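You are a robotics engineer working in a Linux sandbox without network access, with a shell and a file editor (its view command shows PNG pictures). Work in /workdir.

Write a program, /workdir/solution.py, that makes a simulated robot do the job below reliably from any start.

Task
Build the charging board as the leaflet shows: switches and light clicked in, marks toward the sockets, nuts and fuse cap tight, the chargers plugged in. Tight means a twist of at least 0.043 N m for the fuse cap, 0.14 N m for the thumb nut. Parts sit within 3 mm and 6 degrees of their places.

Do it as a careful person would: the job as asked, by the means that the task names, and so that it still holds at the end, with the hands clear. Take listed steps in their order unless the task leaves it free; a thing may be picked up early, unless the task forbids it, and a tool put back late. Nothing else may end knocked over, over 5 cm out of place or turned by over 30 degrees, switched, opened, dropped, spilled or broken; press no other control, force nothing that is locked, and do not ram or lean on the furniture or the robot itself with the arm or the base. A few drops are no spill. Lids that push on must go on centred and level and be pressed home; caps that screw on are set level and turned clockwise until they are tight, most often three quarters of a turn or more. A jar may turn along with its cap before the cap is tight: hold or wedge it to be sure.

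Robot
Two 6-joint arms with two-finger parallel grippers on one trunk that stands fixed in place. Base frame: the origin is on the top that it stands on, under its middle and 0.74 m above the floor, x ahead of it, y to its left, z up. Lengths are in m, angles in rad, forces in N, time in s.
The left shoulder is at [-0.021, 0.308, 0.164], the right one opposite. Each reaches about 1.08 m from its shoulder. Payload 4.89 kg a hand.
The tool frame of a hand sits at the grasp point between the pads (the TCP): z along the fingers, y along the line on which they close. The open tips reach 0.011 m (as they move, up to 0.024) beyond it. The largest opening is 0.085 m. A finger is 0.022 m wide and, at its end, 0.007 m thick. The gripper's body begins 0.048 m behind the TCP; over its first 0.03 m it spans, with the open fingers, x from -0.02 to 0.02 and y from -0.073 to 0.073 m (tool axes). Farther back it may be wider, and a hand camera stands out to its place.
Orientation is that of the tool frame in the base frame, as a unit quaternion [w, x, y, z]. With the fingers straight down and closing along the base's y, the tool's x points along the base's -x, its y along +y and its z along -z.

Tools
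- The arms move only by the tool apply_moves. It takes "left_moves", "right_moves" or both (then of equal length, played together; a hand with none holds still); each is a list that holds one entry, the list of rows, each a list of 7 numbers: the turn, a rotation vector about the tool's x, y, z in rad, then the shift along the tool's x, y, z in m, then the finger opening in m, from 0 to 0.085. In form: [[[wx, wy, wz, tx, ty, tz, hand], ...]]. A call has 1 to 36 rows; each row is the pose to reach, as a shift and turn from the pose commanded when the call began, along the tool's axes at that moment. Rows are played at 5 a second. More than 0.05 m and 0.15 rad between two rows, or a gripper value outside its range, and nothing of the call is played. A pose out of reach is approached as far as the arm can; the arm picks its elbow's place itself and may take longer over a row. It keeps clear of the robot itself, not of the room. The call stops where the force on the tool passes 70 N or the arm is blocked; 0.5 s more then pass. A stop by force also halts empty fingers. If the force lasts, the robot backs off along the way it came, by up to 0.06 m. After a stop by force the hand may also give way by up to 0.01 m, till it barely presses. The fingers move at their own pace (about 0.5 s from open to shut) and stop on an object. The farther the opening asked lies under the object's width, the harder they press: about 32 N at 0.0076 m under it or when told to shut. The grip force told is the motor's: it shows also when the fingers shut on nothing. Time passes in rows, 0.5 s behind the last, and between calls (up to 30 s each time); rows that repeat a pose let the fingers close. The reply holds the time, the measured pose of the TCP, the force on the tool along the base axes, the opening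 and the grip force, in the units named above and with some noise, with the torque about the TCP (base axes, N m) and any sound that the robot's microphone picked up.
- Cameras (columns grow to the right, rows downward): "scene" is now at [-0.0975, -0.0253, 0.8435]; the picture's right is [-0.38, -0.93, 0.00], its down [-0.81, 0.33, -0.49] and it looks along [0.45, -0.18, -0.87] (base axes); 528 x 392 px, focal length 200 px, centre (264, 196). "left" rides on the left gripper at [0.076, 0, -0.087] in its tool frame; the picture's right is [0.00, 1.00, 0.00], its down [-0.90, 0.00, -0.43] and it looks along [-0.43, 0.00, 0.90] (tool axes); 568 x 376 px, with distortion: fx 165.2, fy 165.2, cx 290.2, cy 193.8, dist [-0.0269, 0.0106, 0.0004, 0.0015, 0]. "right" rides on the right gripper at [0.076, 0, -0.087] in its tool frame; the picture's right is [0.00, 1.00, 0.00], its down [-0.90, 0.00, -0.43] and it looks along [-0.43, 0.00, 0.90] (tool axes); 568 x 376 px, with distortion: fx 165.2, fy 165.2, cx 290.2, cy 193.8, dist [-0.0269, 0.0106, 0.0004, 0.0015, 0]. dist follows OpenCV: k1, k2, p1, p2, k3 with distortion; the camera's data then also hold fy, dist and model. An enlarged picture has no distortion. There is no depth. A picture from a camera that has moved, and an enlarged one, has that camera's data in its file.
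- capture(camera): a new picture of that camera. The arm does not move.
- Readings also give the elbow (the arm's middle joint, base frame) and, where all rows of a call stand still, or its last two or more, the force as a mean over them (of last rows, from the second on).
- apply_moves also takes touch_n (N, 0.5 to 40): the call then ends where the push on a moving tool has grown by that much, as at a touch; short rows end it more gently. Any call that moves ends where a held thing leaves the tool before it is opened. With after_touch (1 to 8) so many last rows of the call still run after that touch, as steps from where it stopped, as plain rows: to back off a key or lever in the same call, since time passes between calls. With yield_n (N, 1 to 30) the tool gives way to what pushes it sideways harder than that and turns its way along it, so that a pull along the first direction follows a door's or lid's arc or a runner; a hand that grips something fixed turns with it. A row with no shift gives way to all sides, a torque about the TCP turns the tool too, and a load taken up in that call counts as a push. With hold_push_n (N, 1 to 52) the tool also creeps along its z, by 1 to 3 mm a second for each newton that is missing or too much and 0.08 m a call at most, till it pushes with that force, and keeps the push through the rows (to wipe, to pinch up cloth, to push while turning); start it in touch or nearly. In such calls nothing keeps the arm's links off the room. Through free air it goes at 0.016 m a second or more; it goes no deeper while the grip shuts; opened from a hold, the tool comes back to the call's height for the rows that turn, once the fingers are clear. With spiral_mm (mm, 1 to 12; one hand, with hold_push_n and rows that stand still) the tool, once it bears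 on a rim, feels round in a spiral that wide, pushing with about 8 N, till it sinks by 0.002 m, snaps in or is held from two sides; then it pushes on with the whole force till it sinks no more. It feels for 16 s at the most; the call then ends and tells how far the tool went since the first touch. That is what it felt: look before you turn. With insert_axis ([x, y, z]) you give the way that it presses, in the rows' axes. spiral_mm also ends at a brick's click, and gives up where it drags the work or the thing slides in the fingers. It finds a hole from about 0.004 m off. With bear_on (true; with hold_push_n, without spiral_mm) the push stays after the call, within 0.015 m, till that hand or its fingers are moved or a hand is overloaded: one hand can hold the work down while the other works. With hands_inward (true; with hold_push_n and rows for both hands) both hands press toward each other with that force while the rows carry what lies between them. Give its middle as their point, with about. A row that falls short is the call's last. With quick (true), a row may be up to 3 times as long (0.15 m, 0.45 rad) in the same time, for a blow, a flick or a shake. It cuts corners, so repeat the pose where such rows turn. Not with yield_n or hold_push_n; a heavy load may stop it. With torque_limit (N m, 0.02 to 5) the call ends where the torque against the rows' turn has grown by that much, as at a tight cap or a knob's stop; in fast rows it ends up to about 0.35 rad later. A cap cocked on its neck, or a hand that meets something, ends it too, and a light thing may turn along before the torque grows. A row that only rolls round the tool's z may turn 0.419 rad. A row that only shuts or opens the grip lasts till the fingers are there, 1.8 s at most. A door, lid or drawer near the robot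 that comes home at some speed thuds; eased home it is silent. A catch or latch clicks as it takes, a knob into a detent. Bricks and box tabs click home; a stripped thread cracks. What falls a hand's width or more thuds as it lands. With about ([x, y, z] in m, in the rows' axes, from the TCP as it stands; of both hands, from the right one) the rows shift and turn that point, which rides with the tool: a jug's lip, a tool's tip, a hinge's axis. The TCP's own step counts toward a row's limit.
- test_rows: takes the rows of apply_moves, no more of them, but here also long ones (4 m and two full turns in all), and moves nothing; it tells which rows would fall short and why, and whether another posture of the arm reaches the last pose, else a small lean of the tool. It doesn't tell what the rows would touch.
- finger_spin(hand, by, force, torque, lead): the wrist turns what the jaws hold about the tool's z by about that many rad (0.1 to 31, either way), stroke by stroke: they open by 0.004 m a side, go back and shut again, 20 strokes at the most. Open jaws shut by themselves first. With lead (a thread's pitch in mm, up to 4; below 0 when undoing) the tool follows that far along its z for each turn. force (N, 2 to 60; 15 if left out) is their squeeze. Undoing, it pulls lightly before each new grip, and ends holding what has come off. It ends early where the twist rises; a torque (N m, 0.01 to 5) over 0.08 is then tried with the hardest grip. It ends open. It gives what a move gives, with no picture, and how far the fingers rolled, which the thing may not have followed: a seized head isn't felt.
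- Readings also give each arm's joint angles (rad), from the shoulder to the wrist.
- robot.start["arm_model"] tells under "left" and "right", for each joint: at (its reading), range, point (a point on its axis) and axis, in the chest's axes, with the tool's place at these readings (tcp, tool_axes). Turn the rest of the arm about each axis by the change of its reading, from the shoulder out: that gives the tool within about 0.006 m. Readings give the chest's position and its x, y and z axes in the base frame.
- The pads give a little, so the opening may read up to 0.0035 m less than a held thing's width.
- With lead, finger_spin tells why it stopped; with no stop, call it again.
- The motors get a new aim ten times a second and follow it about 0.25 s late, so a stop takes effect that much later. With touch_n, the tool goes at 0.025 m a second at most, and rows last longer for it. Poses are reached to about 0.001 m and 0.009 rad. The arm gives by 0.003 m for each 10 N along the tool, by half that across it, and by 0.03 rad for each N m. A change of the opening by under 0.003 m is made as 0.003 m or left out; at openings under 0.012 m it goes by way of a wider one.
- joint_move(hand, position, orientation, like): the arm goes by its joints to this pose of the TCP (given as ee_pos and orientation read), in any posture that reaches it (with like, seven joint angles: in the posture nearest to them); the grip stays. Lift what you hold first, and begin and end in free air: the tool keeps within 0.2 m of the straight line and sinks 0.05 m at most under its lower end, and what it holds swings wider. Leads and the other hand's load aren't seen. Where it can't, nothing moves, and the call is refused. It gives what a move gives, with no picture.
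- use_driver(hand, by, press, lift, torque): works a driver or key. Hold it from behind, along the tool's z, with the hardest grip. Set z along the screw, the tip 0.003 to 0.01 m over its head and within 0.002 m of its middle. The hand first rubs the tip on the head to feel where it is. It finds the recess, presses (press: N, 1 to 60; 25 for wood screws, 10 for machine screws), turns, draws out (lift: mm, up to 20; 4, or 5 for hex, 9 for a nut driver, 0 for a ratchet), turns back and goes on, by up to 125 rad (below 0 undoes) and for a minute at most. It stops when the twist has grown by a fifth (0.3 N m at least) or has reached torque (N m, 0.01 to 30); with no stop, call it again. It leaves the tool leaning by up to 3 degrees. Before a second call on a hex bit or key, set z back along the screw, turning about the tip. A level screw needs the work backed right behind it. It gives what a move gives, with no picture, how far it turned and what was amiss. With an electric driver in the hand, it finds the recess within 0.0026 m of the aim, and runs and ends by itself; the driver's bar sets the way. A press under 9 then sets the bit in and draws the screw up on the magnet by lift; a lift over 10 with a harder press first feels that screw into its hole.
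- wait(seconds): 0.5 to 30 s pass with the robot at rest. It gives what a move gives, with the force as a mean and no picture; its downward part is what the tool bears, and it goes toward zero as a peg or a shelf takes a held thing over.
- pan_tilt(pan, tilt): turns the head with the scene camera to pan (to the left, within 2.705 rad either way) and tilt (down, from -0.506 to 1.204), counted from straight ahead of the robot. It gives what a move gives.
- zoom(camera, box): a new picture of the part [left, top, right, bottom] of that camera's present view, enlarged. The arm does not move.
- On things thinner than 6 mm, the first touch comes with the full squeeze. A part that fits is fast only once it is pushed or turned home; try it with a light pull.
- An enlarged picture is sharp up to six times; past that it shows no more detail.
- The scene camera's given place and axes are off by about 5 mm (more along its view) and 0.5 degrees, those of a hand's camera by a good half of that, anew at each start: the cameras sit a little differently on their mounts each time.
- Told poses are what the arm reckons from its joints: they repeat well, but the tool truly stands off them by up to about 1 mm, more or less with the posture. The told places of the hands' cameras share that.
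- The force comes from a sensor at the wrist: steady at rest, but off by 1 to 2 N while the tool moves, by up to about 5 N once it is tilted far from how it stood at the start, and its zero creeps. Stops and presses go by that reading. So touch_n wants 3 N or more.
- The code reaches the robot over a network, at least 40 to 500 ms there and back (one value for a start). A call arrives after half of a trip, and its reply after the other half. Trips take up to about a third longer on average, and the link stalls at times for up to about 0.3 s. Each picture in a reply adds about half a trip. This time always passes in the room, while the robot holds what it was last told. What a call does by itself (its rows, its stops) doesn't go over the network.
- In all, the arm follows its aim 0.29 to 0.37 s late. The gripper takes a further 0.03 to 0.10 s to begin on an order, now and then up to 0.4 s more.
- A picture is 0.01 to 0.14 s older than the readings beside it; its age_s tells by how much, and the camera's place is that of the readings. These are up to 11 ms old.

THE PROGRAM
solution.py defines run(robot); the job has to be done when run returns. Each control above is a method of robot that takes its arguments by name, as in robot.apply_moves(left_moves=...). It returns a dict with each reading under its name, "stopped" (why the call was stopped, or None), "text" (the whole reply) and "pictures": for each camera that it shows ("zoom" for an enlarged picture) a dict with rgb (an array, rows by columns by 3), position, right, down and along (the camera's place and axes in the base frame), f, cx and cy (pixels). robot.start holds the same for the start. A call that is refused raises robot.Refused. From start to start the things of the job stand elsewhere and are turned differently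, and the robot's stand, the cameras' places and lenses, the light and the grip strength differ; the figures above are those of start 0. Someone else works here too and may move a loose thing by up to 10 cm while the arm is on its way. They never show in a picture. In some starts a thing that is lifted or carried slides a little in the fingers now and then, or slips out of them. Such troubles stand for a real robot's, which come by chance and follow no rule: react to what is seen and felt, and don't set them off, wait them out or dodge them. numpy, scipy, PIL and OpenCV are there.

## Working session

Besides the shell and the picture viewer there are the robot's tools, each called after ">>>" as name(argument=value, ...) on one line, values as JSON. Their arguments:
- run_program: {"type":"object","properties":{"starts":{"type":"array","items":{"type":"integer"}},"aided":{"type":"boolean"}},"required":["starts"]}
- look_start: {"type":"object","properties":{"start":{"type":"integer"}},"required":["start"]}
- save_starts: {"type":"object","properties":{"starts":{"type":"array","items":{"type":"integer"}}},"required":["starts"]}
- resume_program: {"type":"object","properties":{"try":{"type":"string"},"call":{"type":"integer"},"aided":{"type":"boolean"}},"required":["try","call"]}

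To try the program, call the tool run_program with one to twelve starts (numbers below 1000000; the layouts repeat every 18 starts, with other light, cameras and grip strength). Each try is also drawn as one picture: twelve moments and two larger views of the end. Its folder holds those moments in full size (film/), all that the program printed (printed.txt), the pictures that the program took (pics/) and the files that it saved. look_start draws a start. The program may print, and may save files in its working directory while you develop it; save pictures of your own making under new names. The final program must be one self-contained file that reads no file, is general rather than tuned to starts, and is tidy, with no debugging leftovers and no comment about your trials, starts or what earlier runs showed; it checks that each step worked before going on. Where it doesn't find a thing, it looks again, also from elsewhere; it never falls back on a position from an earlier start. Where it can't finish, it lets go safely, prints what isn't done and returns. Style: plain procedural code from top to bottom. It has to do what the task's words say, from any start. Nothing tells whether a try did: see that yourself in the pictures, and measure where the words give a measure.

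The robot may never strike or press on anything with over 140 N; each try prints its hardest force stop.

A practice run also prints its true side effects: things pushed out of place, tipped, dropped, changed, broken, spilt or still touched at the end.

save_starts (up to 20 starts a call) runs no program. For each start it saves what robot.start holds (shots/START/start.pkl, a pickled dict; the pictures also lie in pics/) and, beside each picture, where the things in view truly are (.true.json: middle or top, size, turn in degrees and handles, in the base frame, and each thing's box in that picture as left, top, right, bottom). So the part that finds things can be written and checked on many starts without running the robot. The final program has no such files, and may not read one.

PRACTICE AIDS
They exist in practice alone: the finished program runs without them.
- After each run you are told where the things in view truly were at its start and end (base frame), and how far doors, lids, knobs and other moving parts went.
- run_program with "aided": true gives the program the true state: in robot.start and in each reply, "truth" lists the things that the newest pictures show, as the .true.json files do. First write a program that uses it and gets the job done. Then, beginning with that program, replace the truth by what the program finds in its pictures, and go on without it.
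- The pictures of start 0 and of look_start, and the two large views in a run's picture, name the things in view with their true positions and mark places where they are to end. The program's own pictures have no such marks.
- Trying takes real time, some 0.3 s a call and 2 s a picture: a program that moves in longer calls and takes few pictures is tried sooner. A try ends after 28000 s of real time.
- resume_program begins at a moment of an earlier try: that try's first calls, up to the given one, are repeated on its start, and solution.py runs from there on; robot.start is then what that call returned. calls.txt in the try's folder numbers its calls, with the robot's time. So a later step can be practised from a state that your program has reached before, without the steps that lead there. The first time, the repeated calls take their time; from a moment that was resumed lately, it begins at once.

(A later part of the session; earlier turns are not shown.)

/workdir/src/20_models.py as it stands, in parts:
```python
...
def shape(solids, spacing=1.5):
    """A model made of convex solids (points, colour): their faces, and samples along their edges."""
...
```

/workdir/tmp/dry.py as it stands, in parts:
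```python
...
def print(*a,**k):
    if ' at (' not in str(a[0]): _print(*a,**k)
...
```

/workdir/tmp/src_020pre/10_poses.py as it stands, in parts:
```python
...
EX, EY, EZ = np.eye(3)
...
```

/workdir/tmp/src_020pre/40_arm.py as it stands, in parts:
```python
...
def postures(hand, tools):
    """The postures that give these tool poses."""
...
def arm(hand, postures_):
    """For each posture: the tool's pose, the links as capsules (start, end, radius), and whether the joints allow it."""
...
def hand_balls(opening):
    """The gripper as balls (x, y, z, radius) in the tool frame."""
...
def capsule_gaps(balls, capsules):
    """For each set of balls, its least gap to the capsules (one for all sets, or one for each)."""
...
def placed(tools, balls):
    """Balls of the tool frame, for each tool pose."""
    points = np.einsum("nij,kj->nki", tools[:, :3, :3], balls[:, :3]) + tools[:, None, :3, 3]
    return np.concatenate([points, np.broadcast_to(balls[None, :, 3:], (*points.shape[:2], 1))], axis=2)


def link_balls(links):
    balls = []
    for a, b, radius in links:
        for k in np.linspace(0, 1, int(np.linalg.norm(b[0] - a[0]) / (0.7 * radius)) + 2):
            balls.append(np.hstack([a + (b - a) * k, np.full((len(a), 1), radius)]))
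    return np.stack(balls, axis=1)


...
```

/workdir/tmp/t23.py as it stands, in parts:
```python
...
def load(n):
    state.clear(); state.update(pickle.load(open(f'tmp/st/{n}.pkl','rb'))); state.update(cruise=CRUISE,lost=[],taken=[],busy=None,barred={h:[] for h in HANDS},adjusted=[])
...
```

```bash
cd /workdir; cat src/50_vision.py
```

```text
# ---------------------------------------------------------------- pictures

POLE = [(np.array([a]), np.array([b]), radius) for a, b, radius in (
    ((0, 0, 0.01), (0, 0, 0.04), 0.056), ((-0.105, 0, 0.097), (0.045, 0, 0.097), 0.033), ((-0.015, 0, 0.1), (-0.14, 0, 0.7), 0.025))]


def told_view(raw):
    """The camera's pose as the robot tells it."""
    axes = np.stack([raw["right"], raw["down"], raw["along"]], axis=1)
    return pose(raw["position"], Rotation.from_matrix(axes).as_matrix())


def view(picture):
    """The camera's true pose, as far as it is known."""
    return picture["told"] @ state["mount"][picture["camera"]]


def project(picture, points):
    """Pixel places of points."""
    v = carry(inverse(view(picture)), points)
    return v[..., :2] / np.maximum(v[..., 2:], 1e-3) * picture["f"] + picture["centre"]


def unproject(picture, pixels, height=0.0):
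    """The points at that height that these pixels show."""
    T = view(picture)
    flat = (np.asarray(pixels) - picture["centre"]) / picture["f"]
    rays = flat @ T[:3, :2].T + T[:3, 2]
    return T[:3, 3] + rays * (height - T[2, 3]) / np.minimum(rays[..., 2:], -0.02)


def robot_depth(picture):
    """For each pixel, how far off it shows the robot itself; far where it does not."""
    balls = [link_balls(POLE)[0]] + [np.column_stack([drum(60, y, (120, 18)), np.full(24, 0.024)]) for y in (-420, 420)]
    for hand in HANDS:
        balls += [link_balls(arm(hand, posture(hand))[1])[0] + (0, 0, 0, 0.012),
                  placed(tool(hand)[None], hand_balls(gap(hand)))[0] + (0, 0, 0, 0.0007 if hand == picture["camera"] else 0.012)]
    balls = np.vstack(balls)
    v = carry(inverse(view(picture)), balls[:, :3])
    reach = np.linalg.norm(v, axis=1)
    depth = np.full(picture["rgb"].shape[:2], 9, np.float32)
    for k in np.argsort(-reach):
        if v[k, 2] > balls[k, 3] + 0.002:
            axis = v[k] / reach[k]
            across = np.cross(axis, EY) / np.linalg.norm(np.cross(axis, EY))
            ring = drum(0, 0, (2000 * balls[k, 3] * reach[k] / np.sqrt(reach[k] ** 2 - balls[k, 3] ** 2), 0))
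            rim = carry(view(picture), v[k] + ring[:, :2] @ [across, np.cross(axis, across)])
            cv2.fillConvexPoly(depth, np.clip(project(picture, rim), -9999, 9999).round().astype(np.int32), float(reach[k]))
    return depth


def prepare(camera, raw):
    """A camera's picture with what the matching needs."""
    picture = {"camera": camera, "told": told_view(raw), "rgb": raw["rgb"], "f": raw["f"],
               "centre": np.array([raw["cx"], raw["cy"]]) - 0.5,
               "root": cv2.GaussianBlur(np.sqrt(raw["rgb"].astype(np.float32)), (0, 0), 0.9)}
    picture["robot"] = robot_depth(picture)
    return picture


def take(hand, points):
    """A picture from a hand's camera, enlarged to show these points."""
    raw = state["robot"].start["pictures"][hand]
    size = np.array(raw["rgb"].shape[1::-1])
    v = carry(inverse(tool(hand) @ state["eye"][hand]), points)
    flat = np.clip(v[:, :2] / np.maximum(v[:, 2:], 0.01), -2, 2)
    pixels = flat * (1 + raw["dist"][0] * np.minimum(np.sum(flat ** 2, axis=1, keepdims=True), 1)) * raw["f"] + (raw["cx"], raw["cy"])
    pixels = np.clip(pixels, 0, size)
    half = size / 2 * np.clip(np.max((np.ptp(pixels, axis=0) + 8) / size), 1 / 6, 0.9)
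    middle = np.clip((pixels.min(0) + pixels.max(0)) / 2, half, size - half)
    box = np.concatenate([middle - half, middle + half]).round().astype(int).tolist()
    raw = call("zoom", camera=hand, box=box)["pictures"]["zoom"]
    note_tool(hand, told_view(raw) @ inverse(state["eye"][hand]))
    return prepare(hand, raw)


def middle_of(thing):
    return carry(thing["T"], MODELS[thing["kind"]]["middle"])


def outline(thing, margin=0.0):
    """Points round a thing."""
    points = carry(thing["T"], MODELS[thing["kind"]]["hull"])
    return (points[:, None] + margin * np.array([EX, -EX, EY, -EY])).reshape(-1, 3) if margin else points


def meet(thing, eye, ways):
    """For rays from eye along these ways: how far off each first meets the thing, and the colour there."""
    model, local, rays = MODELS[thing["kind"]], carry(inverse(thing["T"]), eye), ways @ thing["T"][:3, :3]
    distances, colours = np.full(len(ways), np.inf), np.full(len(ways), GREY)
    for planes, colour, (middle, radius) in zip(model["planes"], model["colours"], model["bounds"]):
        near = np.flatnonzero((middle - local) @ (middle - local) - (rays @ (middle - local)) ** 2 < radius ** 2)
        if not len(near):
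            continue
        heights = planes[:, :3] @ local + planes[:, 3]
        closing = -(planes[:, :3] / np.where(np.abs(heights) < 1e-9, 1e-9, heights)[:, None]) @ rays[near].T
        enter, leave = closing[heights > 0].min(0, initial=1e9), closing[heights <= 0].max(0, initial=1e-9)
        hit = (enter > leave) & (enter * np.minimum(distances[near], 1e6) > 1)
        near = near[hit]
        distances[near], colours[near] = 1 / enter[hit], colour
        if colour == BLACK and hit.any():
            faces = planes[heights > 0][closing[heights > 0][:, hit].argmin(0), :3]
            colours[near[faces @ thing["T"][2, :3] > 0.95]] = GLOSS
        if colour == WINDOW:
            through = local[2] + rays[near, 2] / leave[hit] < FILM * MM
            distances[near], colours[near] = np.where(through, 1e3, 1 / leave[hit]), np.where(through, WINDOW, WALL)
    return distances, colours


def cast(things, eye, targets):
    """For rays from eye through targets: where each first meets a thing, as a share of the way, and the colour there."""
    nearest, colours = np.full(len(targets), np.inf), np.full(len(targets), GREY)
    reach = np.linalg.norm(targets - eye, axis=1)
    ways = (targets - eye) / reach[:, None]
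    for thing in things:
        towards = middle_of(thing) - eye
        aimed = np.flatnonzero(towards @ towards - np.maximum(ways @ towards, 0) ** 2 < MODELS[thing["kind"]]["radius"] ** 2)
        if len(aimed):
            distances, seen = meet(thing, eye, ways[aimed])
            first = distances < nearest[aimed]
            nearest[aimed[first]], colours[aimed[first]] = distances[first], seen[first]
    return nearest / reach, colours


# ---------------------------------------------------------------- fitting things to the edges in pictures

def parts_on(thing):
    return [part for part in state["things"] if part.get("on") is thing]


def visible_edges(picture, thing, others, most=600):
    """The edge samples in view of a thing and of what is fitted to it.

    Gives points and tangents in the thing's frame, and the colour step that is due across each.
    """
    pieces = []
    for part in [thing] + parts_on(thing):
        points, tangents, step = own_edges(picture, part, others, most if part is thing or part["kind"] in LARGE else most // 6)
        frame = inverse(thing["T"]) @ part["T"]
        pieces.append((carry(frame, points), tangents @ frame[:3, :3].T, step))
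    return [np.vstack(piece) for piece in zip(*pieces)]


def own_edges(picture, thing, others, most):
    eye, T = view(picture)[:3, 3], thing["T"]
    edges = MODELS[thing["kind"]]["edges"]
    front = [np.sum((edges[:, :3] - carry(inverse(T), eye)) * edges[:, k:k + 3], axis=1) < 0 for k in (6, 9)]
    edges = edges[(front[0] != front[1]) | (front[0] & (edges[:, 12] > 0))]
    pixels = project(picture, carry(T, edges[:, :3])).round().astype(int)
    inside = np.all((pixels > 4) & (pixels < np.array(picture["rgb"].shape[1::-1]) - 5), axis=1)
    edges, pixels = edges[inside], pixels[inside]
    edges = edges[picture["robot"][pixels[:, 1], pixels[:, 0]] > np.linalg.norm(carry(T, edges[:, :3]) - eye, axis=1)]
    edges = edges[np.linspace(0, len(edges) - 1, min(most, len(edges))).astype(int)]
    points = carry(T, edges[:, :3])
    across = np.cross(points - eye, edges[:, 3:6] @ T[:3, :3].T)
    reach, lengths = np.linalg.norm(points - eye, axis=1), np.linalg.norm(across, axis=1)
    across *= (np.maximum(0.4 * MM, 0.8 * reach / picture["f"]) / np.maximum(lengths, 1e-9))[:, None]
    others = [o for o in others if o is not thing]
    depth, colours = (a.reshape(3, -1) for a in cast([thing] + others, eye, np.vstack([points, points + across, points - across])))
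    beside = cast(others, eye, np.vstack([points + 3 * across, points - 3 * across]))[0].reshape(2, -1).min(0)
    keep = ((1 - depth[0]) * reach < 0.6 * MM) & ((1 - beside) * reach < 4 * MM) & (lengths > 0.25 * reach)
    step = np.sqrt(PALETTE[colours[1]]) - np.sqrt(PALETTE[colours[2]])
    return edges[keep, :3], edges[keep, 3:6], step[keep]


def find_edges(picture, T, edges, reach):
    """For each edge sample: its normal in the picture, the offset along it to the best edge within reach pixels, and its strength."""
    points, tangents, step = edges
    pixels = project(picture, carry(T, points))
    along = project(picture, carry(T, points + 1e-4 * tangents)) - pixels
    normals = along[:, ::-1] * (-1, 1) / np.maximum(np.linalg.norm(along, axis=1, keepdims=True), 1e-9)
    offsets = np.arange(-reach - 1, reach + 1.01, 0.5)
    spots = (pixels + offsets[:, None, None] * normals).astype(np.float32)
    profile = cv2.remap(picture["root"], spots[..., 0], spots[..., 1], cv2.INTER_LINEAR, borderMode=cv2.BORDER_REPLICATE)
    change, size = profile[2:] - profile[:-2], np.linalg.norm(step, axis=1)
    signed, plain = np.sum(change * step, axis=2) / np.maximum(size, 1e-6), np.linalg.norm(change, axis=2)
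    strength = np.where(size > 1.5, np.maximum(signed, 0.3 * plain), 0.6 * plain)
    peak = (strength[1:-1] >= strength[:-2]) & (strength[1:-1] > strength[2:])
    merit = np.sqrt(strength[1:-1]) * peak * np.exp(-(offsets[2:-2, None] / reach) ** 2)
    best, n = merit.argmax(0) + 1, np.arange(len(pixels))
    a, b, c = strength[best - 1, n], strength[best, n], strength[best + 1, n]
    fine = np.clip(0.25 * (a - c) / np.minimum(a - 2 * b + c, -1e-9), -0.25, 0.25)
    return normals, offsets[best + 1] + fine, b * (merit.max(0) > 0)


def edge_terms(picture, thing, edges, reach):
    """The offsets to the picture's edges, their weights, and how they answer to a shift and turn of the thing."""
    normals, offsets, strength = find_edges(picture, thing["T"], edges, reach)
    T, points = view(picture), carry(thing["T"], edges[0])
    v = carry(inverse(T), points)
    slope = np.column_stack([normals, -np.sum(normals * v[:, :2], axis=1) / v[:, 2]]) * picture["f"] / v[:, 2:] @ T[:3, :3].T
    weights = np.minimum(strength / 0.35, 1) * (strength > 0.06) / (1 + (offsets / (0.25 * reach)) ** 2) ** 2 / 4
    of_thing = np.hstack([slope, np.cross(points - thing["T"][:3, 3], slope)])
    of_camera = -np.hstack([slope @ T[:3, :3], np.cross(points - T[:3, 3], slope) @ T[:3, :3]])
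    return offsets, weights, of_thing, of_camera


def flat(slide=0.01, swing=0.2):
    """The freedom of a thing that rests on a level top: each row is a likely shift and turn."""
    return np.diag([slide, slide, 0, 0, 0, swing])[[0, 1, 5]]


def fit(pictures, loose, error, others, mount=0.0):
    """Move things, given as (thing, freedom), till their edges lie on those of the pictures.

    They may be off by error to begin with. With mount, the pictures' camera is set right too.
    """
    bounds = np.cumsum([6 + 3 * len(pictures)] + [len(freedom) for _, freedom in loose])
    total = np.zeros(bounds[-1])
    play_of_mount, wobble = mount * np.array([1, 1, 1, 2, 2, 2]), 0.1 * mount
    for turn_ in range(9):
        normal, pull = np.eye(len(total)), -total
        if turn_ % 3 == 0:
            edges = [[visible_edges(picture, thing, others) for thing, _ in loose] for picture in pictures]
        for i, picture in enumerate(pictures):
            for k, (thing, freedom) in enumerate(loose):
                if len(edges[i][k][0]) < 6:
                    continue
                scale = picture["f"] / np.linalg.norm(thing["T"][:3, 3] - view(picture)[:3, 3])
                reach = np.ceil(np.clip(1.5 * error * scale * 0.65 ** turn_, 2, 40))
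                offsets, weights, of_thing, of_camera = edge_terms(picture, thing, edges[i][k], reach)
                terms = np.hstack([of_camera * play_of_mount, of_camera[:, :3] * wobble, of_thing @ freedom.T])
                which = np.r_[:6, 6 + 3 * i:9 + 3 * i, bounds[k]:bounds[k + 1]]
                normal[np.ix_(which, which)] += terms.T @ (terms * weights[:, None])
                pull[which] += terms.T @ (weights * offsets)
        change = np.linalg.solve(normal, pull)
        total += change
        poses = [nudged(thing["T"], change[bounds[k]:bounds[k + 1]] @ freedom) for k, (thing, freedom) in enumerate(loose)]
        for (thing, _), T in zip(loose, poses):
            place(thing, T)
        if mount:
            camera = pictures[0]["camera"]
            state["mount"][camera] = state["mount"][camera] @ nudged(np.eye(4), change[:6] * play_of_mount)
            for i, picture in enumerate(pictures):
                picture["told"] = picture["told"] @ pose(change[6 + 3 * i:9 + 3 * i] * wobble)


def scan(picture, thing, freedom, step, others):
    """Of all poses within the freedom of a thing, about step apart, the one whose edges the picture shows best."""
    points, tangents, due = visible_edges(picture, thing, others, 400)
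    clear = np.linalg.norm(due, axis=1) > 2.5
    if clear.sum() < 12:
        return thing["T"]
    across = np.cross(points - carry(inverse(thing["T"]), view(picture)[:3, 3]), tangents)
    across *= 0.7 * step / np.linalg.norm(across, axis=1, keepdims=True)
    sides = np.stack([points + across, points - across])[:, clear] @ thing["T"][:3, :3].T
    counts = (np.linalg.norm(freedom * np.repeat([1, MODELS[thing["kind"]]["radius"]], 3), axis=1) / step).astype(int)
    changes = np.stack(np.meshgrid(*(np.arange(-n, n + 1) / max(n, 1) for n in counts)), axis=-1).reshape(-1, len(counts)) @ freedom
    scores = []
    for batch in np.array_split(changes, len(changes) // 1000 + 1):
        turns, places = Rotation.from_rotvec(batch[:, 3:]).as_matrix(), thing["T"][:3, 3] + batch[:, None, :3]
        a, b = (pixels_at(picture["root"], project(picture, side @ turns.transpose(0, 2, 1) + places)) for side in sides)
        scores += list(np.clip(np.sum((a - b) * due[clear], axis=2) / np.sum(due[clear] ** 2, axis=1), -0.1, 0.3).mean(1))
    return nudged(thing["T"], changes[np.argmax(scores)])


def in_view(picture, thing):
    """The share of a thing that the picture shows."""
    points = outline(thing)
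    depth = pixels_at(picture["robot"], project(picture, points)[None])[0]
    return np.mean(depth > np.linalg.norm(points - view(picture)[:3, 3], axis=1))


def support(picture, thing, others):
    """The share of a thing's clear edges that the picture bears out; zero if too few are in view."""
    edges = visible_edges(picture, thing, others)
    clear = np.linalg.norm(edges[2], axis=1) > 2.5
    if clear.sum() < 12:
        return 0.0
    scale = picture["f"] / np.linalg.norm(thing["T"][:3, 3] - view(picture)[:3, 3])
    allowed = max(1.0, max(0.6 * MM, 0.007 * MODELS[thing["kind"]]["radius"]) * scale)
    _, offsets, strength = find_edges(picture, thing["T"], [part[clear] for part in edges], np.ceil(2 * allowed))
    return np.mean((np.abs(offsets) < allowed) & (strength > 0.2))


def place(thing, T):
    """Give a thing a new pose; what is fitted to it goes along."""
    for part in parts_on(thing):
        place(part, T @ inverse(thing["T"]) @ part["T"])
    thing["T"] = T
    for hand, held in state["held"].items():
        if held is thing:
            thing["grip"] = inverse(tool(hand)) @ T
```

```bash
cd /workdir; cat src/55_finding.py; cat dev/off.py
```

```text
# ---------------------------------------------------------------- finding things by their colours

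def tones(rgb, grey):
    """Lightness, warmth and greenness of colours, counted from the table's grey."""
    r, g, b = np.moveaxis(np.log((np.asarray(rgb, np.float32) + 12) / (np.asarray(grey, np.float32) + 12)), -1, 0)
    return np.stack([(r + g + b) / 3, (r - b) / 2, g - (r + b) / 2], axis=-1)


def pixels_at(image, pixels, outside=0):
    pixels = pixels.astype(np.float32)
    return cv2.remap(image, pixels[..., 0], pixels[..., 1], cv2.INTER_LINEAR, borderValue=outside)


def grid(columns, rows):
    return np.stack(np.meshgrid(columns, rows), axis=-1)


def expected(picture, things, pixels):
    """The colours that these things would give the pixels, and the heights at which they would."""
    eye = view(picture)[:3, 3]
    share, colours = cast(things, eye, unproject(picture, pixels.reshape(-1, 2)))
    return colours.reshape(pixels.shape[:-1]), eye[2] * (1 - np.minimum(share, 1)).reshape(pixels.shape[:-1])


def even_out(picture):
    """Give a picture its tones, freed of the light's strength and colour."""
    height, width = picture["rgb"].shape[:2]
    pixels = grid(np.arange(4, width, 8), np.arange(4, height, 8))
    colours = expected(picture, state["things"], pixels)[0]
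    greys = np.log((pixels_at(cv2.blur(picture["rgb"].astype(np.float32), (5, 5)), pixels) + 12) / (PALETTE[colours] + 12))
    usable = (pixels_at(picture["robot"], pixels) > 8.9) & (inside_table(unproject(picture, pixels)) > 0)
    trust = usable * np.select([colours == GREY, colours == WHITE, colours == BROWN], [1, 0.1, 0.03]) + 1e-6
    x, y = np.moveaxis(pixels / width - 0.5, -1, 0)
    terms = np.stack([1 + 0 * x, x, y, x * x, x * y, y * y], axis=-1)
    field = np.median(greys[trust >= np.sort(trust, axis=None)[-150]], axis=0)
    for tolerance in (0.3, 0.2, 0.15):
        weighted = terms * (trust / (1 + np.sum(((greys - field) / tolerance) ** 2, axis=2)) ** 3)[..., None]
        stiffness = np.diag([0, 1, 1, 1, 1, 1]) * (0.001 * weighted[..., 0].sum() + 0.2)
        field = terms @ np.linalg.solve(np.tensordot(weighted, terms, ((0, 1), (0, 1))) + stiffness, np.tensordot(weighted, greys, ((0, 1), (0, 1))))
    picture["tones"] = tones(picture["rgb"], cv2.resize(np.exp(field) * (PALETTE[GREY] + 12) - 12, (width, height)))


def likeness(seen, close):
    """How well tones answer to each colour of the palette, from 0 down to -4.

    Close to the hand, its shade may darken them more, and black may glint.
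    """
    hues, light = tones(PALETTE, PALETTE[GREY])[:, 1:], seen[..., :1]
    darkest, lightest = DARKEST - 0.3 * close, LIGHTEST + 0.4 * close * (np.arange(len(PALETTE)) == BLACK)
    off = (seen[..., None, 1:] - hues) / (0.03 + 0.25 * np.abs(hues) + 0.03 * np.clip(-light, 0, 2)[..., None])
    return -np.minimum(np.maximum(darkest - light, 0) / 0.28 + (np.maximum(light - lightest, 0) / 0.17) ** 2
                       + np.sum(off ** 2, axis=-1) / 2, 4)


def gains(picture, pixels, step, things, height):
    """At each of these pixels, step apart: how much better each colour would explain it than the things do.

    Also the height at which the things show there, which is infinite where the robot hides the view.
    What is sought is at most of this height.
    """
    if "tones" not in picture:
        even_out(picture)
    fits = likeness(pixels_at(cv2.blur(picture["tones"], (int(step) | 1,) * 2), pixels), picture["camera"] != "scene")
    colours, heights = expected(picture, things, pixels)
    gain = fits - np.take_along_axis(fits, colours[..., None], axis=2)
    gain *= np.where((colours != GREY)[..., None] & (gain > 0), 0.4, 1)
    over_table = np.maximum(inside_table(unproject(picture, pixels)), inside_table(unproject(picture, pixels, height))) > -0.01
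    heights[pixels_at(picture["robot"], pixels) < 8.9] = np.inf
    return (np.where(over_table[..., None], gain, -0.5) * (heights < height + 0.02)[..., None]).astype(np.float32), heights


def grain(image, faint):
    """The direction of an image's edges, as vectors of twice the angle; about one long where the step is over faint."""
    gx, gy = (cv2.Sobel(image, cv2.CV_32F, *order) / 8 for order in ((1, 0), (0, 1)))
    field = np.stack([np.sum(gx * gx - gy * gy, axis=2), np.sum(2 * gx * gy, axis=2)], axis=-1)
    return field / (np.linalg.norm(field, axis=2, keepdims=True) + faint ** 2)


def sharp_edges(picture, pixels, step):
    """The grain of the picture at these pixels, step apart, without the soft edges of shadows."""
    if "grain" not in picture:
        root = picture["root"]
        picture["grain"] = grain(root, 0.2) * np.linalg.norm(grain(root - cv2.GaussianBlur(root, (0, 0), 2), 0.15), axis=2, keepdims=True)
    field = pixels_at(cv2.blur(picture["grain"], (int(2 * step) | 1,) * 2), pixels) * max(step, 1.5) * 0.8
    return np.float32(field / np.maximum(np.linalg.norm(field, axis=2, keepdims=True), 1))


def slid_to(picture, thing, pixel):
    """The thing slid on its level till its middle shows at the pixel."""
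    middle = middle_of(thing)
    return dict(thing, T=shift(*unproject(picture, pixel, middle[2]) - middle) @ thing["T"])


def odds(thing):
    """How likely it is for a thing to rest as it does."""
    kind, up, raised_up = thing["kind"], thing["T"][2, :3], outline(thing)[:, 2].min() > 0.005
    if up[2] > 0.5:
        return (1 if raised_up else 0.4) if kind in CHARGERS else (0.6 if raised_up else 1)
    if up[2] < -0.5:
        return 0.3
    return (1 if kind in LYING and (kind in ROUND or up[0] > 0.5) else 0.7) * (0.6 if raised_up else 1)


def locate(picture, pixel, guesses, span, others, cells=14):
    """The guesses, each slid to where it explains the picture best within span of the pixel; the best comes first.

    A guess's score grows with its gain, its area and the edges that it meets; its fill is the mean gain,
    and seen the share of it that is in view.
    """
    guesses = [slid_to(picture, guess, pixel) for guess in guesses]
    scale = picture["f"] / np.linalg.norm(middle_of(guesses[0]) - view(picture)[:3, 3])
    extents = [np.abs(project(picture, outline(guess)) - pixel).max() for guess in guesses]
    step = max(max(extents) / cells, 1.0)
    play_ = int(span * scale / step + 0.5)
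    steps = np.arange(-cells - play_, cells + play_ + 1) * step
    pixels = pixel + grid(steps, steps)
    top = max(outline(guess)[:, 2].max() for guess in guesses)
    gain, fronts = gains(picture, pixels, step, others, top)
    seen = fronts < top + 0.02
    edges = sharp_edges(picture, pixels, step) * seen[..., None]
    results = []
    for guess, extent in zip(guesses, extents):
        spare = max(cells - int(extent / step) - 1, 0)
        wide, narrow = (slice(k, len(steps) - k) for k in (spare, spare + play_))
        colours, heights = expected(picture, [guess], pixels[narrow, narrow])
        scores = np.zeros((2 * play_ + 1,) * 2, np.float32)
        for colour in set(np.unique(colours)) - {GREY}:
            scores += cv2.matchTemplate(gain[wide, wide, colour], np.float32(colours == colour), cv2.TM_CCORR)
        due = grain(np.sqrt(PALETTE[colours]), 0.5)
        met = cv2.matchTemplate(edges[wide, wide], due, cv2.TM_CCORR)
        owed = cv2.matchTemplate(np.float32(seen[wide, wide]), np.linalg.norm(due, axis=2), cv2.TM_CCORR)
        sharpness = np.maximum(met, 1) ** 2 / (owed + 5)
        row, column = np.unravel_index((np.maximum(scores, 0) * sharpness).argmax(), scores.shape)
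        window = np.s_[spare + row:spare + row + len(colours), spare + column:spare + column + len(colours)]
        shown = (colours != GREY) & (heights > fronts[window] - 0.004)
        total = np.take_along_axis(gain[window], colours[..., None], axis=2)[shown].sum()
        results.append(dict(slid_to(picture, guess, pixel + (np.array([column, row]) - play_) * step),
                            score=max(total + 0.3 * shown.sum(), 0) * sharpness[row, column] * (step / scale) ** 3 * odds(guess),
                            fill=total / max(shown.sum(), 1), seen=shown.sum() / max(np.sum(colours != GREY), 1)))
    return sorted(results, key=lambda result: -result["score"])


def rested(kind, T, top=0.0):
    """The pose T lowered or raised till the thing rests at the height top."""
    return raised(T, top + FEET * (kind == "base") - carry(T, MODELS[kind]["hull"])[:, 2].min())


def guesses_for(kind, top=0.0):
    """The ways in which such a thing may rest on a top of this height."""
    lies = [np.eye(4), spin(EY, PI), spin(EY, -PI / 2), spin(EX, PI / 2), spin(EY, PI / 2), spin(EX, -PI / 2)]
    lies = lies[:(0 if top else 1) if kind in FURNITURE else 3 if kind in ROUND else 6 if kind in CHARGERS else 4]
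    lies = [rested(kind, T, top) for T in (lies[2:] if kind == "fuse" else lies)]
    if kind in CHARGERS:
        lies[0] = shift(0, 0, top) if top == RACK_TOP else rested(kind, spin(EX, 0.2), top)
    yaws = np.linspace(0, 2 * PI, 48 if kind in LARGE else 16, endpoint=False)
    return [{"kind": kind, "T": spin(EZ, yaw) @ T} for T in lies for yaw in (yaws[:1] if kind in ROUND and abs(T[2, 2]) > 0.9 else yaws)]


def twins(thing):
    """The poses in which a thing would show about the same outline."""
    kind, T = thing["kind"], thing["T"]
    if kind in ROUND:
        turns = [np.eye(4), spin(EY, PI)]
    else:
        quarters = (0,) if kind in ("leaflet", "rack", "stand") else (0, 2) if kind in LARGE + ("small switch",) else range(4)
        turns = [spin(EZ, k * PI / 2) for k in quarters]
    about, lowest = pose(MODELS[kind]["boxes"][0][0][:3, 3] if kind in CHARGERS else MODELS[kind]["middle"]), outline(thing)[:, 2].min()
    lowest -= FEET * (kind == "base")
    poses = [T @ about @ change for change in turns]
    if kind in ("base", "cover"):
        poses = [P @ shift(x, 0, 0) for P in poses for x in (0, -0.06, 0.06)]
    if kind in CHARGERS and abs(T[2, 2]) < 0.5:
        poses = [nudged(P, (0, 0, 0, 0, 0, k * PI / 2)) for P in poses for k in range(4)]
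    return [rested(kind, P @ inverse(about), lowest) for P in poses]


def pin_down(picture, guesses, error, others):
    """Fit each guess to the picture's edges, and give the one that the picture bears out best.

    The scene camera's distance is not known well, so large things may seem to lie higher or lower in its picture.
    """
    results = []
    for guess in guesses:
        trial, give = dict(guess), 0.01 * (picture["camera"] == "scene" and guess["kind"] in LARGE)
        fit([picture], [(trial, np.diag([0.01, 0.01, give, 0, 0, 0.2]))], error, others)
        level = dict(trial, T=raised(trial["T"], guess["T"][2, 3] - trial["T"][2, 3]))
        results.append(dict(locate(picture, project(picture, middle_of(trial)), [level], 0, others, 30)[0], support=support(picture, trial, others)))
    return max(results, key=lambda result: result["score"] * (result["support"] ** 3 + 0.001))


def identify(picture, pixel, guesses, span, others, likely=()):
    """What lies at the pixel, and how, if it is one of the guesses or one of the likely things as it is; else None."""
    short = {}
    for found in locate(picture, pixel, guesses, span, others):
        if found["fill"] > 0.3 and found["seen"] > 0.25:
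            short.setdefault((found["kind"], round(found["T"][2, 2]), round(found["T"][2, 3] / 0.015)), found)
    finer = list(likely)
    for found in list(short.values())[:4]:
        near = [dict(found, T=nudged(found["T"], (0, 0, 0, 0, 0, yaw))) for yaw in np.linspace(-0.2, 0.2, 7)]
        finer.append(locate(picture, project(picture, middle_of(found)), near, 0.15 * MODELS[found["kind"]]["radius"], others, 20)[0])
    if not finer:
        return None
    found = pin_down(picture, finer, 0.08 * MODELS[finer[0]["kind"]]["radius"] + 0.001, others)
    alike = [locate(picture, project(picture, middle_of(twin)), [twin], 0.005, others, 20)[0]
             for twin in (dict(found, T=T) for T in twins(found))]
    found = pin_down(picture, [found] + sorted(alike, key=lambda twin: -twin["score"])[:4], 0.002, others)
    inside = placed(found["T"][None], load_balls(found["kind"], np.eye(4)))
    roomy = box_gaps(inside, boxes_of(others) + MAST)[0] > -0.008 and inside_table(middle_of(found)) > 0.01
    if picture["camera"] == "scene":
        needed = 0.85 + max(0.8 - found["fill"], 0) + refuted(found) - 0.25 * (found["kind"] == "leaflet" and found["fill"] > 2)
    else:
        needed = 0.95 + 0.4 * max(0.6 - found["fill"], 0)
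    return found if roomy and found["support"] > needed - 0.3 * found["seen"] else None


def refuted(thing):
    """Whether a close look has shown that no such thing is at this place."""
    return any(gone["kind"] == thing["kind"] and np.linalg.norm((middle_of(gone) - middle_of(thing))[:2]) < 0.015 for gone in state["gone"])


def of_kind(kind):
    return [thing for thing in state["things"] if thing["kind"] == kind]


def forget(thing):
    state["things"] = [o for o in all_but(thing) if o.get("on") is not thing]


def discover(picture, kinds, tries):
    """Explain what is new in the picture by such things of these kinds as are missing."""
    size = max(MODELS[kind]["radius"] for kind in kinds)
    step = max(size / 16 * picture["f"] / view(picture)[2, 3], 2)
    pixels = grid(*(np.arange(0, n, step) for n in picture["rgb"].shape[1::-1]))
    fresh = np.ones(pixels.shape[:2], np.uint8)
    gain = None
    while tries:
        missing = [kind for kind in kinds if len(of_kind(kind)) < COUNTS[kind]]
        if not missing:
            return
        if gain is None:
            gain = gains(picture, pixels, step, state["things"], max(MODELS[kind]["hull"][:, 2].max() for kind in kinds))[0]
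        colours = [colour for kind in missing for colour in MODELS[kind]["colours"][:1 if kind in LARGE else None]]
        news = cv2.GaussianBlur(gain[..., colours].max(2, initial=0), (0, 0), 5 if kinds[0] in LARGE else 2) * fresh
        row, column = np.unravel_index(news.argmax(), news.shape)
        if news.max() < 0.5:
            return
        pixel = pixels[row, column]
        guesses = [guess for top in tops_at(picture, pixel) for kind in missing for guess in guesses_for(kind, top)]
        found = identify(picture, pixel, guesses, 0.7 * size, state["things"])
        if found:
            state["things"].append(found)
            gain = None
        else:
            patches = cv2.connectedComponents(np.uint8(news > 0.6 * news.max()))[1]
            fresh[cv2.dilate(np.uint8(patches == patches[row, column]), np.ones((7, 7))) > 0] = 0
            tries -= 1


def tops_at(picture, pixel):
    """The heights of the tops on which something may rest that shows at this pixel."""
    covered = any("on" in cover for cover in of_kind("cover"))
    tops = [0.0]
    for kind, top in (("base", BASE_TOP + COVER_TOP * covered), ("rack", RACK_TOP), ("cover", COVER_TOP), ("stand", STAND_TOP)):
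        for thing in of_kind(kind):
            point = carry(inverse(thing["T"]), unproject(picture, pixel, top + 0.015))
            if "on" not in thing and np.all(np.abs(point[:2]) < MODELS[kind]["hull"][:, :2].max(0) + 0.5 * top):
                tops.append(top)
    return tops
# offline helpers: exec the sources
import glob,pickle,sys,time,json,types,os
for _f in sorted(glob.glob('/workdir/src/*.py')): exec(compile(open(_f).read(),_f,'exec'))
np.set_printoptions(precision=4, suppress=True, linewidth=170)
def start(i):
    r=types.SimpleNamespace(start=pickle.load(open(f'/workdir/shots/{i}/start.pkl','rb'))); begin(r); return r
def sv(f,im): cv2.imwrite(f,np.clip(im,0,255).astype(np.uint8)[...,::-1])
def tiles(ims,n):
    H=max(i.shape[0] for i in ims); W=max(i.shape[1] for i in ims)
    ims=[np.pad(np.clip(i,0,255).astype(np.uint8),((0,H-i.shape[0]),(0,W-i.shape[1]),(0,0))) for i in ims]
    ims=ims+[0*ims[0]]*(-len(ims)%n)
    return np.vstack([np.hstack(ims[i:i+n]) for i in range(0,len(ims),n)])
def restore(f):
    d=pickle.load(open(f,'rb')); state.clear(); state.update(d['state'])
    for k,v in d.items():
        if isinstance(v,dict) and 'rgb' in v:
            v['rgb']=cv2.imdecode(v['rgb'],-1); v['robot']=cv2.imdecode(v['robot'],-1).astype(np.float32)/5000
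            v['root']=cv2.GaussianBlur(np.sqrt(v['rgb'].astype(np.float32)),(0,0),0.9); v.pop('tones',None); v.pop('grain',None)
    return d
def draw(p,things=None,scale=1,label=True):
    im=cv2.resize(np.clip(p['rgb'],0,255).astype(np.uint8),None,fx=scale,fy=scale,interpolation=cv2.INTER_CUBIC)
    for t in (state['things'] if things is None else things):
        P,Tn,st=visible_edges(p,t,state["things"],most=1500)
        if not len(P): continue
        for (u,v),s in zip(project(p,carry(t['T'],P)),st):
            cv2.circle(im,(int(round((u+.5)*scale-.5)),int(round((v+.5)*scale-.5))),0,(0,255,0) if np.linalg.norm(s)>1.5 else (255,0,255),-1)
        if label:
            u,v=project(p,middle_of(t))*scale
            cv2.putText(im,t['kind'][:7],(int(u)-15,int(v)+int(32*scale)),0,0.4,(255,255,0))
    return im
NAMES={'charging board base':'base','socket module':'socket','board cover':'cover','phone charger':'charger'}
def true_things(i):
    seen={}
    for f in glob.glob(f'/workdir/shots/{i%18}/pics/*.true.json'):
        for t in json.load(open(f))['things']: seen[(t['name'],tuple(t['centre']))]=t
    return list(seen.values())
def draw_support(p,thing,scale=1):
    im=cv2.resize(np.clip(p['rgb'],0,255).astype(np.uint8),None,fx=scale,fy=scale,interpolation=cv2.INTER_CUBIC)
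    edges=visible_edges(p,thing,all_but(thing)); clear=np.linalg.norm(edges[2],axis=1)>2.5
    if not len(clear): return im
    sc=p["f"]/np.linalg.norm(thing["T"][:3,3]-view(p)[:3,3]); allowed=max(1.0,max(0.5*MM,0.007*MODELS[thing["kind"]]["radius"])*sc)
    _,o,s=find_edges(p,thing['T'],edges,np.ceil(2*allowed))
    for (u,v),c,a,b in zip(project(p,carry(thing['T'],edges[0])),clear,o,s):
        col=(120,120,255) if not c else (0,255,0) if abs(a)<allowed and b>0.2 else (255,255,0) if b>0.2 else (255,0,0)
        cv2.circle(im,(int(round((u+.5)*scale-.5)),int(round((v+.5)*scale-.5))),1,col,-1)
    return im
def crop(im,p,thing,scale=1,m=25):
    px=project(p,outline(thing))*scale; a=np.maximum(px.min(0)-m,0).astype(int); b=(px.max(0)+m).astype(int); return im[a[1]:b[1],a[0]:b[0]]
```

```bash
cd /workdir; export OMP_NUM_THREADS=1 OPENBLAS_NUM_THREADS=1; cat > tmp/t33.py <<'EOF'
exec(open('/workdir/dev/off.py').read())
from collections import Counter
B=pickle.load(open('tmp/probe.pkl','rb'))
print(Counter((b['hand'],b['why']) for b in B))
foot=arm('right',np.zeros(6))[1][:1]
for hand in ('right',):
 for why in sorted({b['why'] for b in B if b['hand']==hand}):
  print('==',hand,why)
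  L=sorted([b for b in B if b['hand']==hand and b['why']==why],key=lambda b:b['T'][2,3])
  for b in L[::max(1,len(L)//45)]:
    T=b['T']; f=placed(T[None],hand_balls(b['opening'])); u=b['u']
    P=postures(hand,T); links=arm(hand,P)[1]
    g=np.array([capsule_gaps(f[:,k:k+1],foot)[0] for k in range(f.shape[1])]); k=g.argmin()
    gl=[capsule_gaps(f,links[i:i+1])[0] for i in range(6)]
    lb=link_balls(links[6:]); gw=[capsule_gaps(lb,links[i:i+1])[0] for i in range(3)]
    print('phi %4.0f z %3.0f r %3.0f lean %3.0f side %3.0f x.u %5.2f o %2.0f gap %3.0f'%(np.degrees(np.arctan2(u[1],u[0])),T[2,3]*1e3,b['r']*1e3,np.degrees(np.arcsin(-T[:3,2]@u)),np.degrees(np.arcsin(T[:3,2]@np.cross(EZ,u))),T[:3,0]@u,b['opening']*1e3,g.min()*1e3),(hand_balls(b['opening'])[k,:3]*1e3).round(),(np.array(gl)*1e3).round(),(np.array(gw)*1e3).round())
EOF
python tmp/t33.py
```

```text
Counter({('right', "the arm would meet the robot's body"): 205, ('left', 'the arm would meet the other arm'): 138, ('left', "the arm would meet the robot's body"): 79})
== right the arm would meet the robot's body
phi   52 z  16 r 150 lean  22 side -22 x.u  0.81 o 10 gap  63 [-11. -12.  24.] [ 63.  68.  99. 426.  71.  61.] [85. 44. 39.]
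phi   73 z  18 r 149 lean  34 side  19 x.u -0.14 o 85 gap  37 [ 11. -50.  11.] [ 37.  36.  47. 398. 108.  72.] [127.  98.  93.]
phi   50 z  20 r 150 lean  41 side -16 x.u -0.24 o 40 gap  49 [ 11. -27.  23.] [ 49.  83. 113. 424.  84.  65.] [141. 120. 107.]
phi   -8 z  22 r 170 lean  17 side  20 x.u  0.93 o 85 gap  79 [-41.   0. -95.] [ 79.  24.  35. 425. 114.  73.] [100.  66.  59.]
phi   19 z  24 r 114 lean  43 side  21 x.u  0.63 o 85 gap  26 [-11.  42.  11.] [ 26.  54.  69. 402.  98.  71.] [111.  89.  96.]
phi   10 z  24 r 167 lean  12 side  27 x.u -0.96 o 40 gap  31 [ 82.   0. -98.] [ 31.  12.  35. 412. 107.  74.] [97. 52. 56.]
phi   -4 z  25 r 100 lean  34 side   2 x.u  0.83 o 85 gap  30 [-11. -42.  11.] [ 30.  22.  36. 413.  85.  69.] [74. 45. 43.]
phi   -1 z  26 r 154 lean  27 side -18 x.u  0.03 o 40 gap  53 [ -7. -45. -25.] [ 53.  60.  87. 432.  85.  66.] [105.  71.  64.]
phi   63 z  28 r 142 lean  40 side  28 x.u -0.53 o 85 gap  38 [11. 50. 11.] [ 38.  35.  52. 397. 108.  72.] [136. 112. 122.]
phi    1 z  31 r 154 lean  24 side  19 x.u -0.05 o 85 gap  36 [ -7.  68. -37.] [ 36.  37.  57. 420. 112.  73.] [111.  73.  75.]
phi   84 z  34 r 209 lean   5 side  26 x.u -0.94 o 85 gap  57 [ 82.   0. -98.] [ 57.  16.  31. 408. 121.  74.] [104.  70.  65.]
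phi   -8 z  35 r 109 lean  35 side -11 x.u -0.82 o 85 gap  19 [ 82.   0. -98.] [ 19.  -3.  34. 379.  80.  66.] [87. 65. 58.]
phi    2 z  38 r 160 lean  26 side  23 x.u  0.53 o 10 gap  70 [ -7. -58. -65.] [ 70.  36.  49. 419. 114.  73.] [123.  86.  92.]
phi  -10 z  39 r 151 lean  28 side -19 x.u  0.34 o 10 gap  60 [ -7.  58. -65.] [ 60.  61. 100. 428.  84.  65.] [112.  81.  73.]
phi    9 z  42 r 151 lean  31 side  18 x.u  0.02 o 40 gap  52 [ -4. -29.  13.] [ 52.  34.  48. 397. 109.  73.] [122.  89.  97.]
phi   88 z  43 r 139 lean  41 side  -5 x.u  0.21 o 85 gap  30 [-11.  50.  11.] [ 30.  46.  92. 406.  91.  68.] [127. 107. 104.]
phi   11 z  43 r 144 lean  29 side -11 x.u -0.15 o 66 gap  35 [11. 40. 17.] [ 35.  41.  64. 422.  86.  68.] [109.  81.  73.]
phi   71 z  45 r 115 lean  36 side  11 x.u -0.80 o 10 gap  25 [ 82.   0. -98.] [ 25.  13.  41. 376.  77.  69.] [95. 65. 77.]
phi   43 z  47 r 138 lean  20 side -20 x.u  0.93 o 40 gap  49 [-41.   0. -95.] [ 49.  37.  67. 416.  80.  65.] [84. 47. 41.]
phi   60 z  48 r 147 lean  27 side  16 x.u -0.79 o 10 gap  43 [ 82.   0. -98.] [ 43.  10.  32. 374. 100.  73.] [110.  75.  86.]
phi  -12 z  50 r 156 lean  23 side  13 x.u -0.03 o 40 gap  52 [ -7.  45. -25.] [ 52.  35.  56. 418. 110.  73.] [108.  72.  79.]
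phi  -15 z  53 r 155 lean  22 side  -8 x.u -0.20 o 85 gap  35 [  7.  68. -37.] [ 35.  31.  55. 420.  95.  69.] [104.  73.  66.]
phi   14 z  60 r 203 lean   3 side   5 x.u  0.95 o 85 gap  84 [-41.   0. -95.] [ 84.  23.  36. 429. 117.  74.] [89. 55. 49.]
phi   52 z  65 r 105 lean  36 side -22 x.u -0.81 o 40 gap  21 [11. 20. 23.] [ 21.   1.  30. 366.  78.  63.] [90. 72. 81.]
phi   17 z  74 r 141 lean  39 side  24 x.u -0.77 o 40 gap  52 [ 11. -27.  23.] [ 52.  34.  44. 362.  86.  72.] [131. 101. 112.]
phi   92 z  78 r 186 lean   4 side  -1 x.u  0.34 o 85 gap  51 [ -7.  68. -37.] [ 51.  26.  36. 417. 114.  73.] [92. 53. 54.]
phi   89 z  83 r 195 lean   8 side   5 x.u  0.94 o 66 gap  85 [-41.   0. -95.] [ 85.  30.  42. 421. 112.  73.] [112.  75.  79.]
phi   83 z  86 r 137 lean  23 side -19 x.u -0.49 o 40 gap  36 [  7. -45. -25.] [ 36.  22.  32. 409.  84.  65.] [93. 76. 80.]
phi   31 z  89 r 214 lean   5 side  10 x.u -0.42 o 40 gap  90 [  7.  61. -74.] [ 90.  39.  49. 421. 123.  74.] [124.  88.  90.]
phi   58 z  93 r 138 lean  26 side  -7 x.u -0.07 o 85 gap  21 [  7.  68. -37.] [ 21.   6.  48. 391.  94.  69.] [98. 77. 90.]
phi   15 z  99 r 155 lean  19 side   6 x.u  0.92 o 10 gap  63 [-41.   0. -95.] [ 63.  32.  44. 392. 104.  73.] [101.  70.  81.]
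phi  -21 z 103 r 113 lean  31 side  -9 x.u -0.86 o 66 gap  21 [ 82.   0. -98.] [ 21.  12.  40. 345.  79.  67.] [85. 66. 80.]
phi   58 z 109 r 134 lean  35 side  -5 x.u  0.19 o 10 gap  44 [-11.  12.  24.] [ 44.  40.  73. 390.  92.  68.] [114.  96. 110.]
phi   35 z 115 r 149 lean  19 side   3 x.u  0.18 o 66 gap  31 [ -7.  58. -31.] [ 31.  14.  46. 393. 105.  72.] [100.  73.  85.]
phi   24 z 119 r 194 lean   5 side   6 x.u -1.00 o 85 gap  42 [ 82.   0. -98.] [ 42.  19.  36. 384. 104.  74.] [114.  78.  88.]
phi   89 z 123 r 141 lean  22 side -16 x.u  0.27 o 40 gap  38 [ -7. -45. -25.] [ 38.  28.  57. 392.  83.  66.] [103.  90. 104.]
phi   47 z 128 r 161 lean  41 side  26 x.u -0.72 o 66 gap  72 [ 11. -40.  17.] [ 72.  25.  36. 328.  92.  73.] [157. 132. 143.]
phi   56 z 129 r 230 lean  -1 side  11 x.u -0.43 o 10 gap 102 [  7.  58. -65.] [102.  44.  54. 413. 129.  74.] [139. 100. 111.]
phi  115 z 134 r 178 lean   6 side  -3 x.u -0.28 o 85 gap  43 [  7. -68. -37.] [ 43.  19.  33. 375. 111.  73.] [106.  80.  90.]
phi   54 z 137 r 190 lean   6 side  -1 x.u  0.96 o 10 gap  83 [-41.   0. -95.] [ 83.  41.  52. 408. 107.  73.] [119.  93. 103.]
phi   19 z 148 r 149 lean  27 side  17 x.u  0.03 o 40 gap  48 [  7. -45. -25.] [ 48.  11.  35. 341. 110.  73.] [127. 103. 114.]
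phi  -17 z 153 r  98 lean  44 side  -5 x.u  0.68 o 85 gap  17 [-11.  42.  11.] [ 17.   9.  35. 348.  87.  66.] [103.  91. 105.]
phi  -31 z 158 r 141 lean  26 side   2 x.u -0.16 o 10 gap  52 [  7. -30. -24.] [ 52.  32.  61. 352. 101.  71.] [122. 105. 117.]
phi  -28 z 162 r 136 lean  30 side  -1 x.u  0.86 o 10 gap  49 [-11.  12.  24.] [ 49.  33.  57. 362.  94.  70.] [124. 110. 122.]
phi  106 z 168 r 143 lean   6 side -16 x.u  0.46 o 10 gap  38 [ -7.  49. -51.] [ 38.  39.  57. 391.  94.  69.] [97. 84. 97.]
phi   52 z 176 r 188 lean   9 side  11 x.u  0.99 o 10 gap 101 [-41.   0. -95.] [101.  45.  55. 377. 115.  74.] [143. 118. 128.]
phi  101 z 181 r 207 lean   5 side  16 x.u  0.20 o 40 gap  93 [ -7. -50. -41.] [ 93.  37.  48. 358. 126.  74.] [154. 125. 135.]
phi    9 z 183 r 118 lean  43 side -17 x.u  0.39 o 40 gap  18 [-11.  27.  23.] [ 18.  26.  96. 336.  81.  64.] [133. 126. 141.]
phi  -30 z 189 r  95 lean  23 side -17 x.u -0.89 o 40 gap  11 [ 11. -20.  23.] [ 11.   8.  43. 310.  84.  65.] [ 96.  91. 106.]
phi  -29 z 191 r 126 lean  40 side  -1 x.u  0.15 o 40 gap  26 [-11.  27.  23.] [ 26.  20.  71. 337.  93.  69.] [140. 131. 143.]
phi   76 z 195 r 133 lean  43 side  13 x.u -0.72 o 40 gap  44 [ 11. -20.  23.] [ 44.  15.  38. 298.  78.  71.] [151. 137. 146.]
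phi   13 z 199 r 115 lean  46 side -25 x.u -0.54 o 85 gap  24 [11. 50. 11.] [ 24.  19.  63. 292.  53.  53.] [138. 134. 148.]
```

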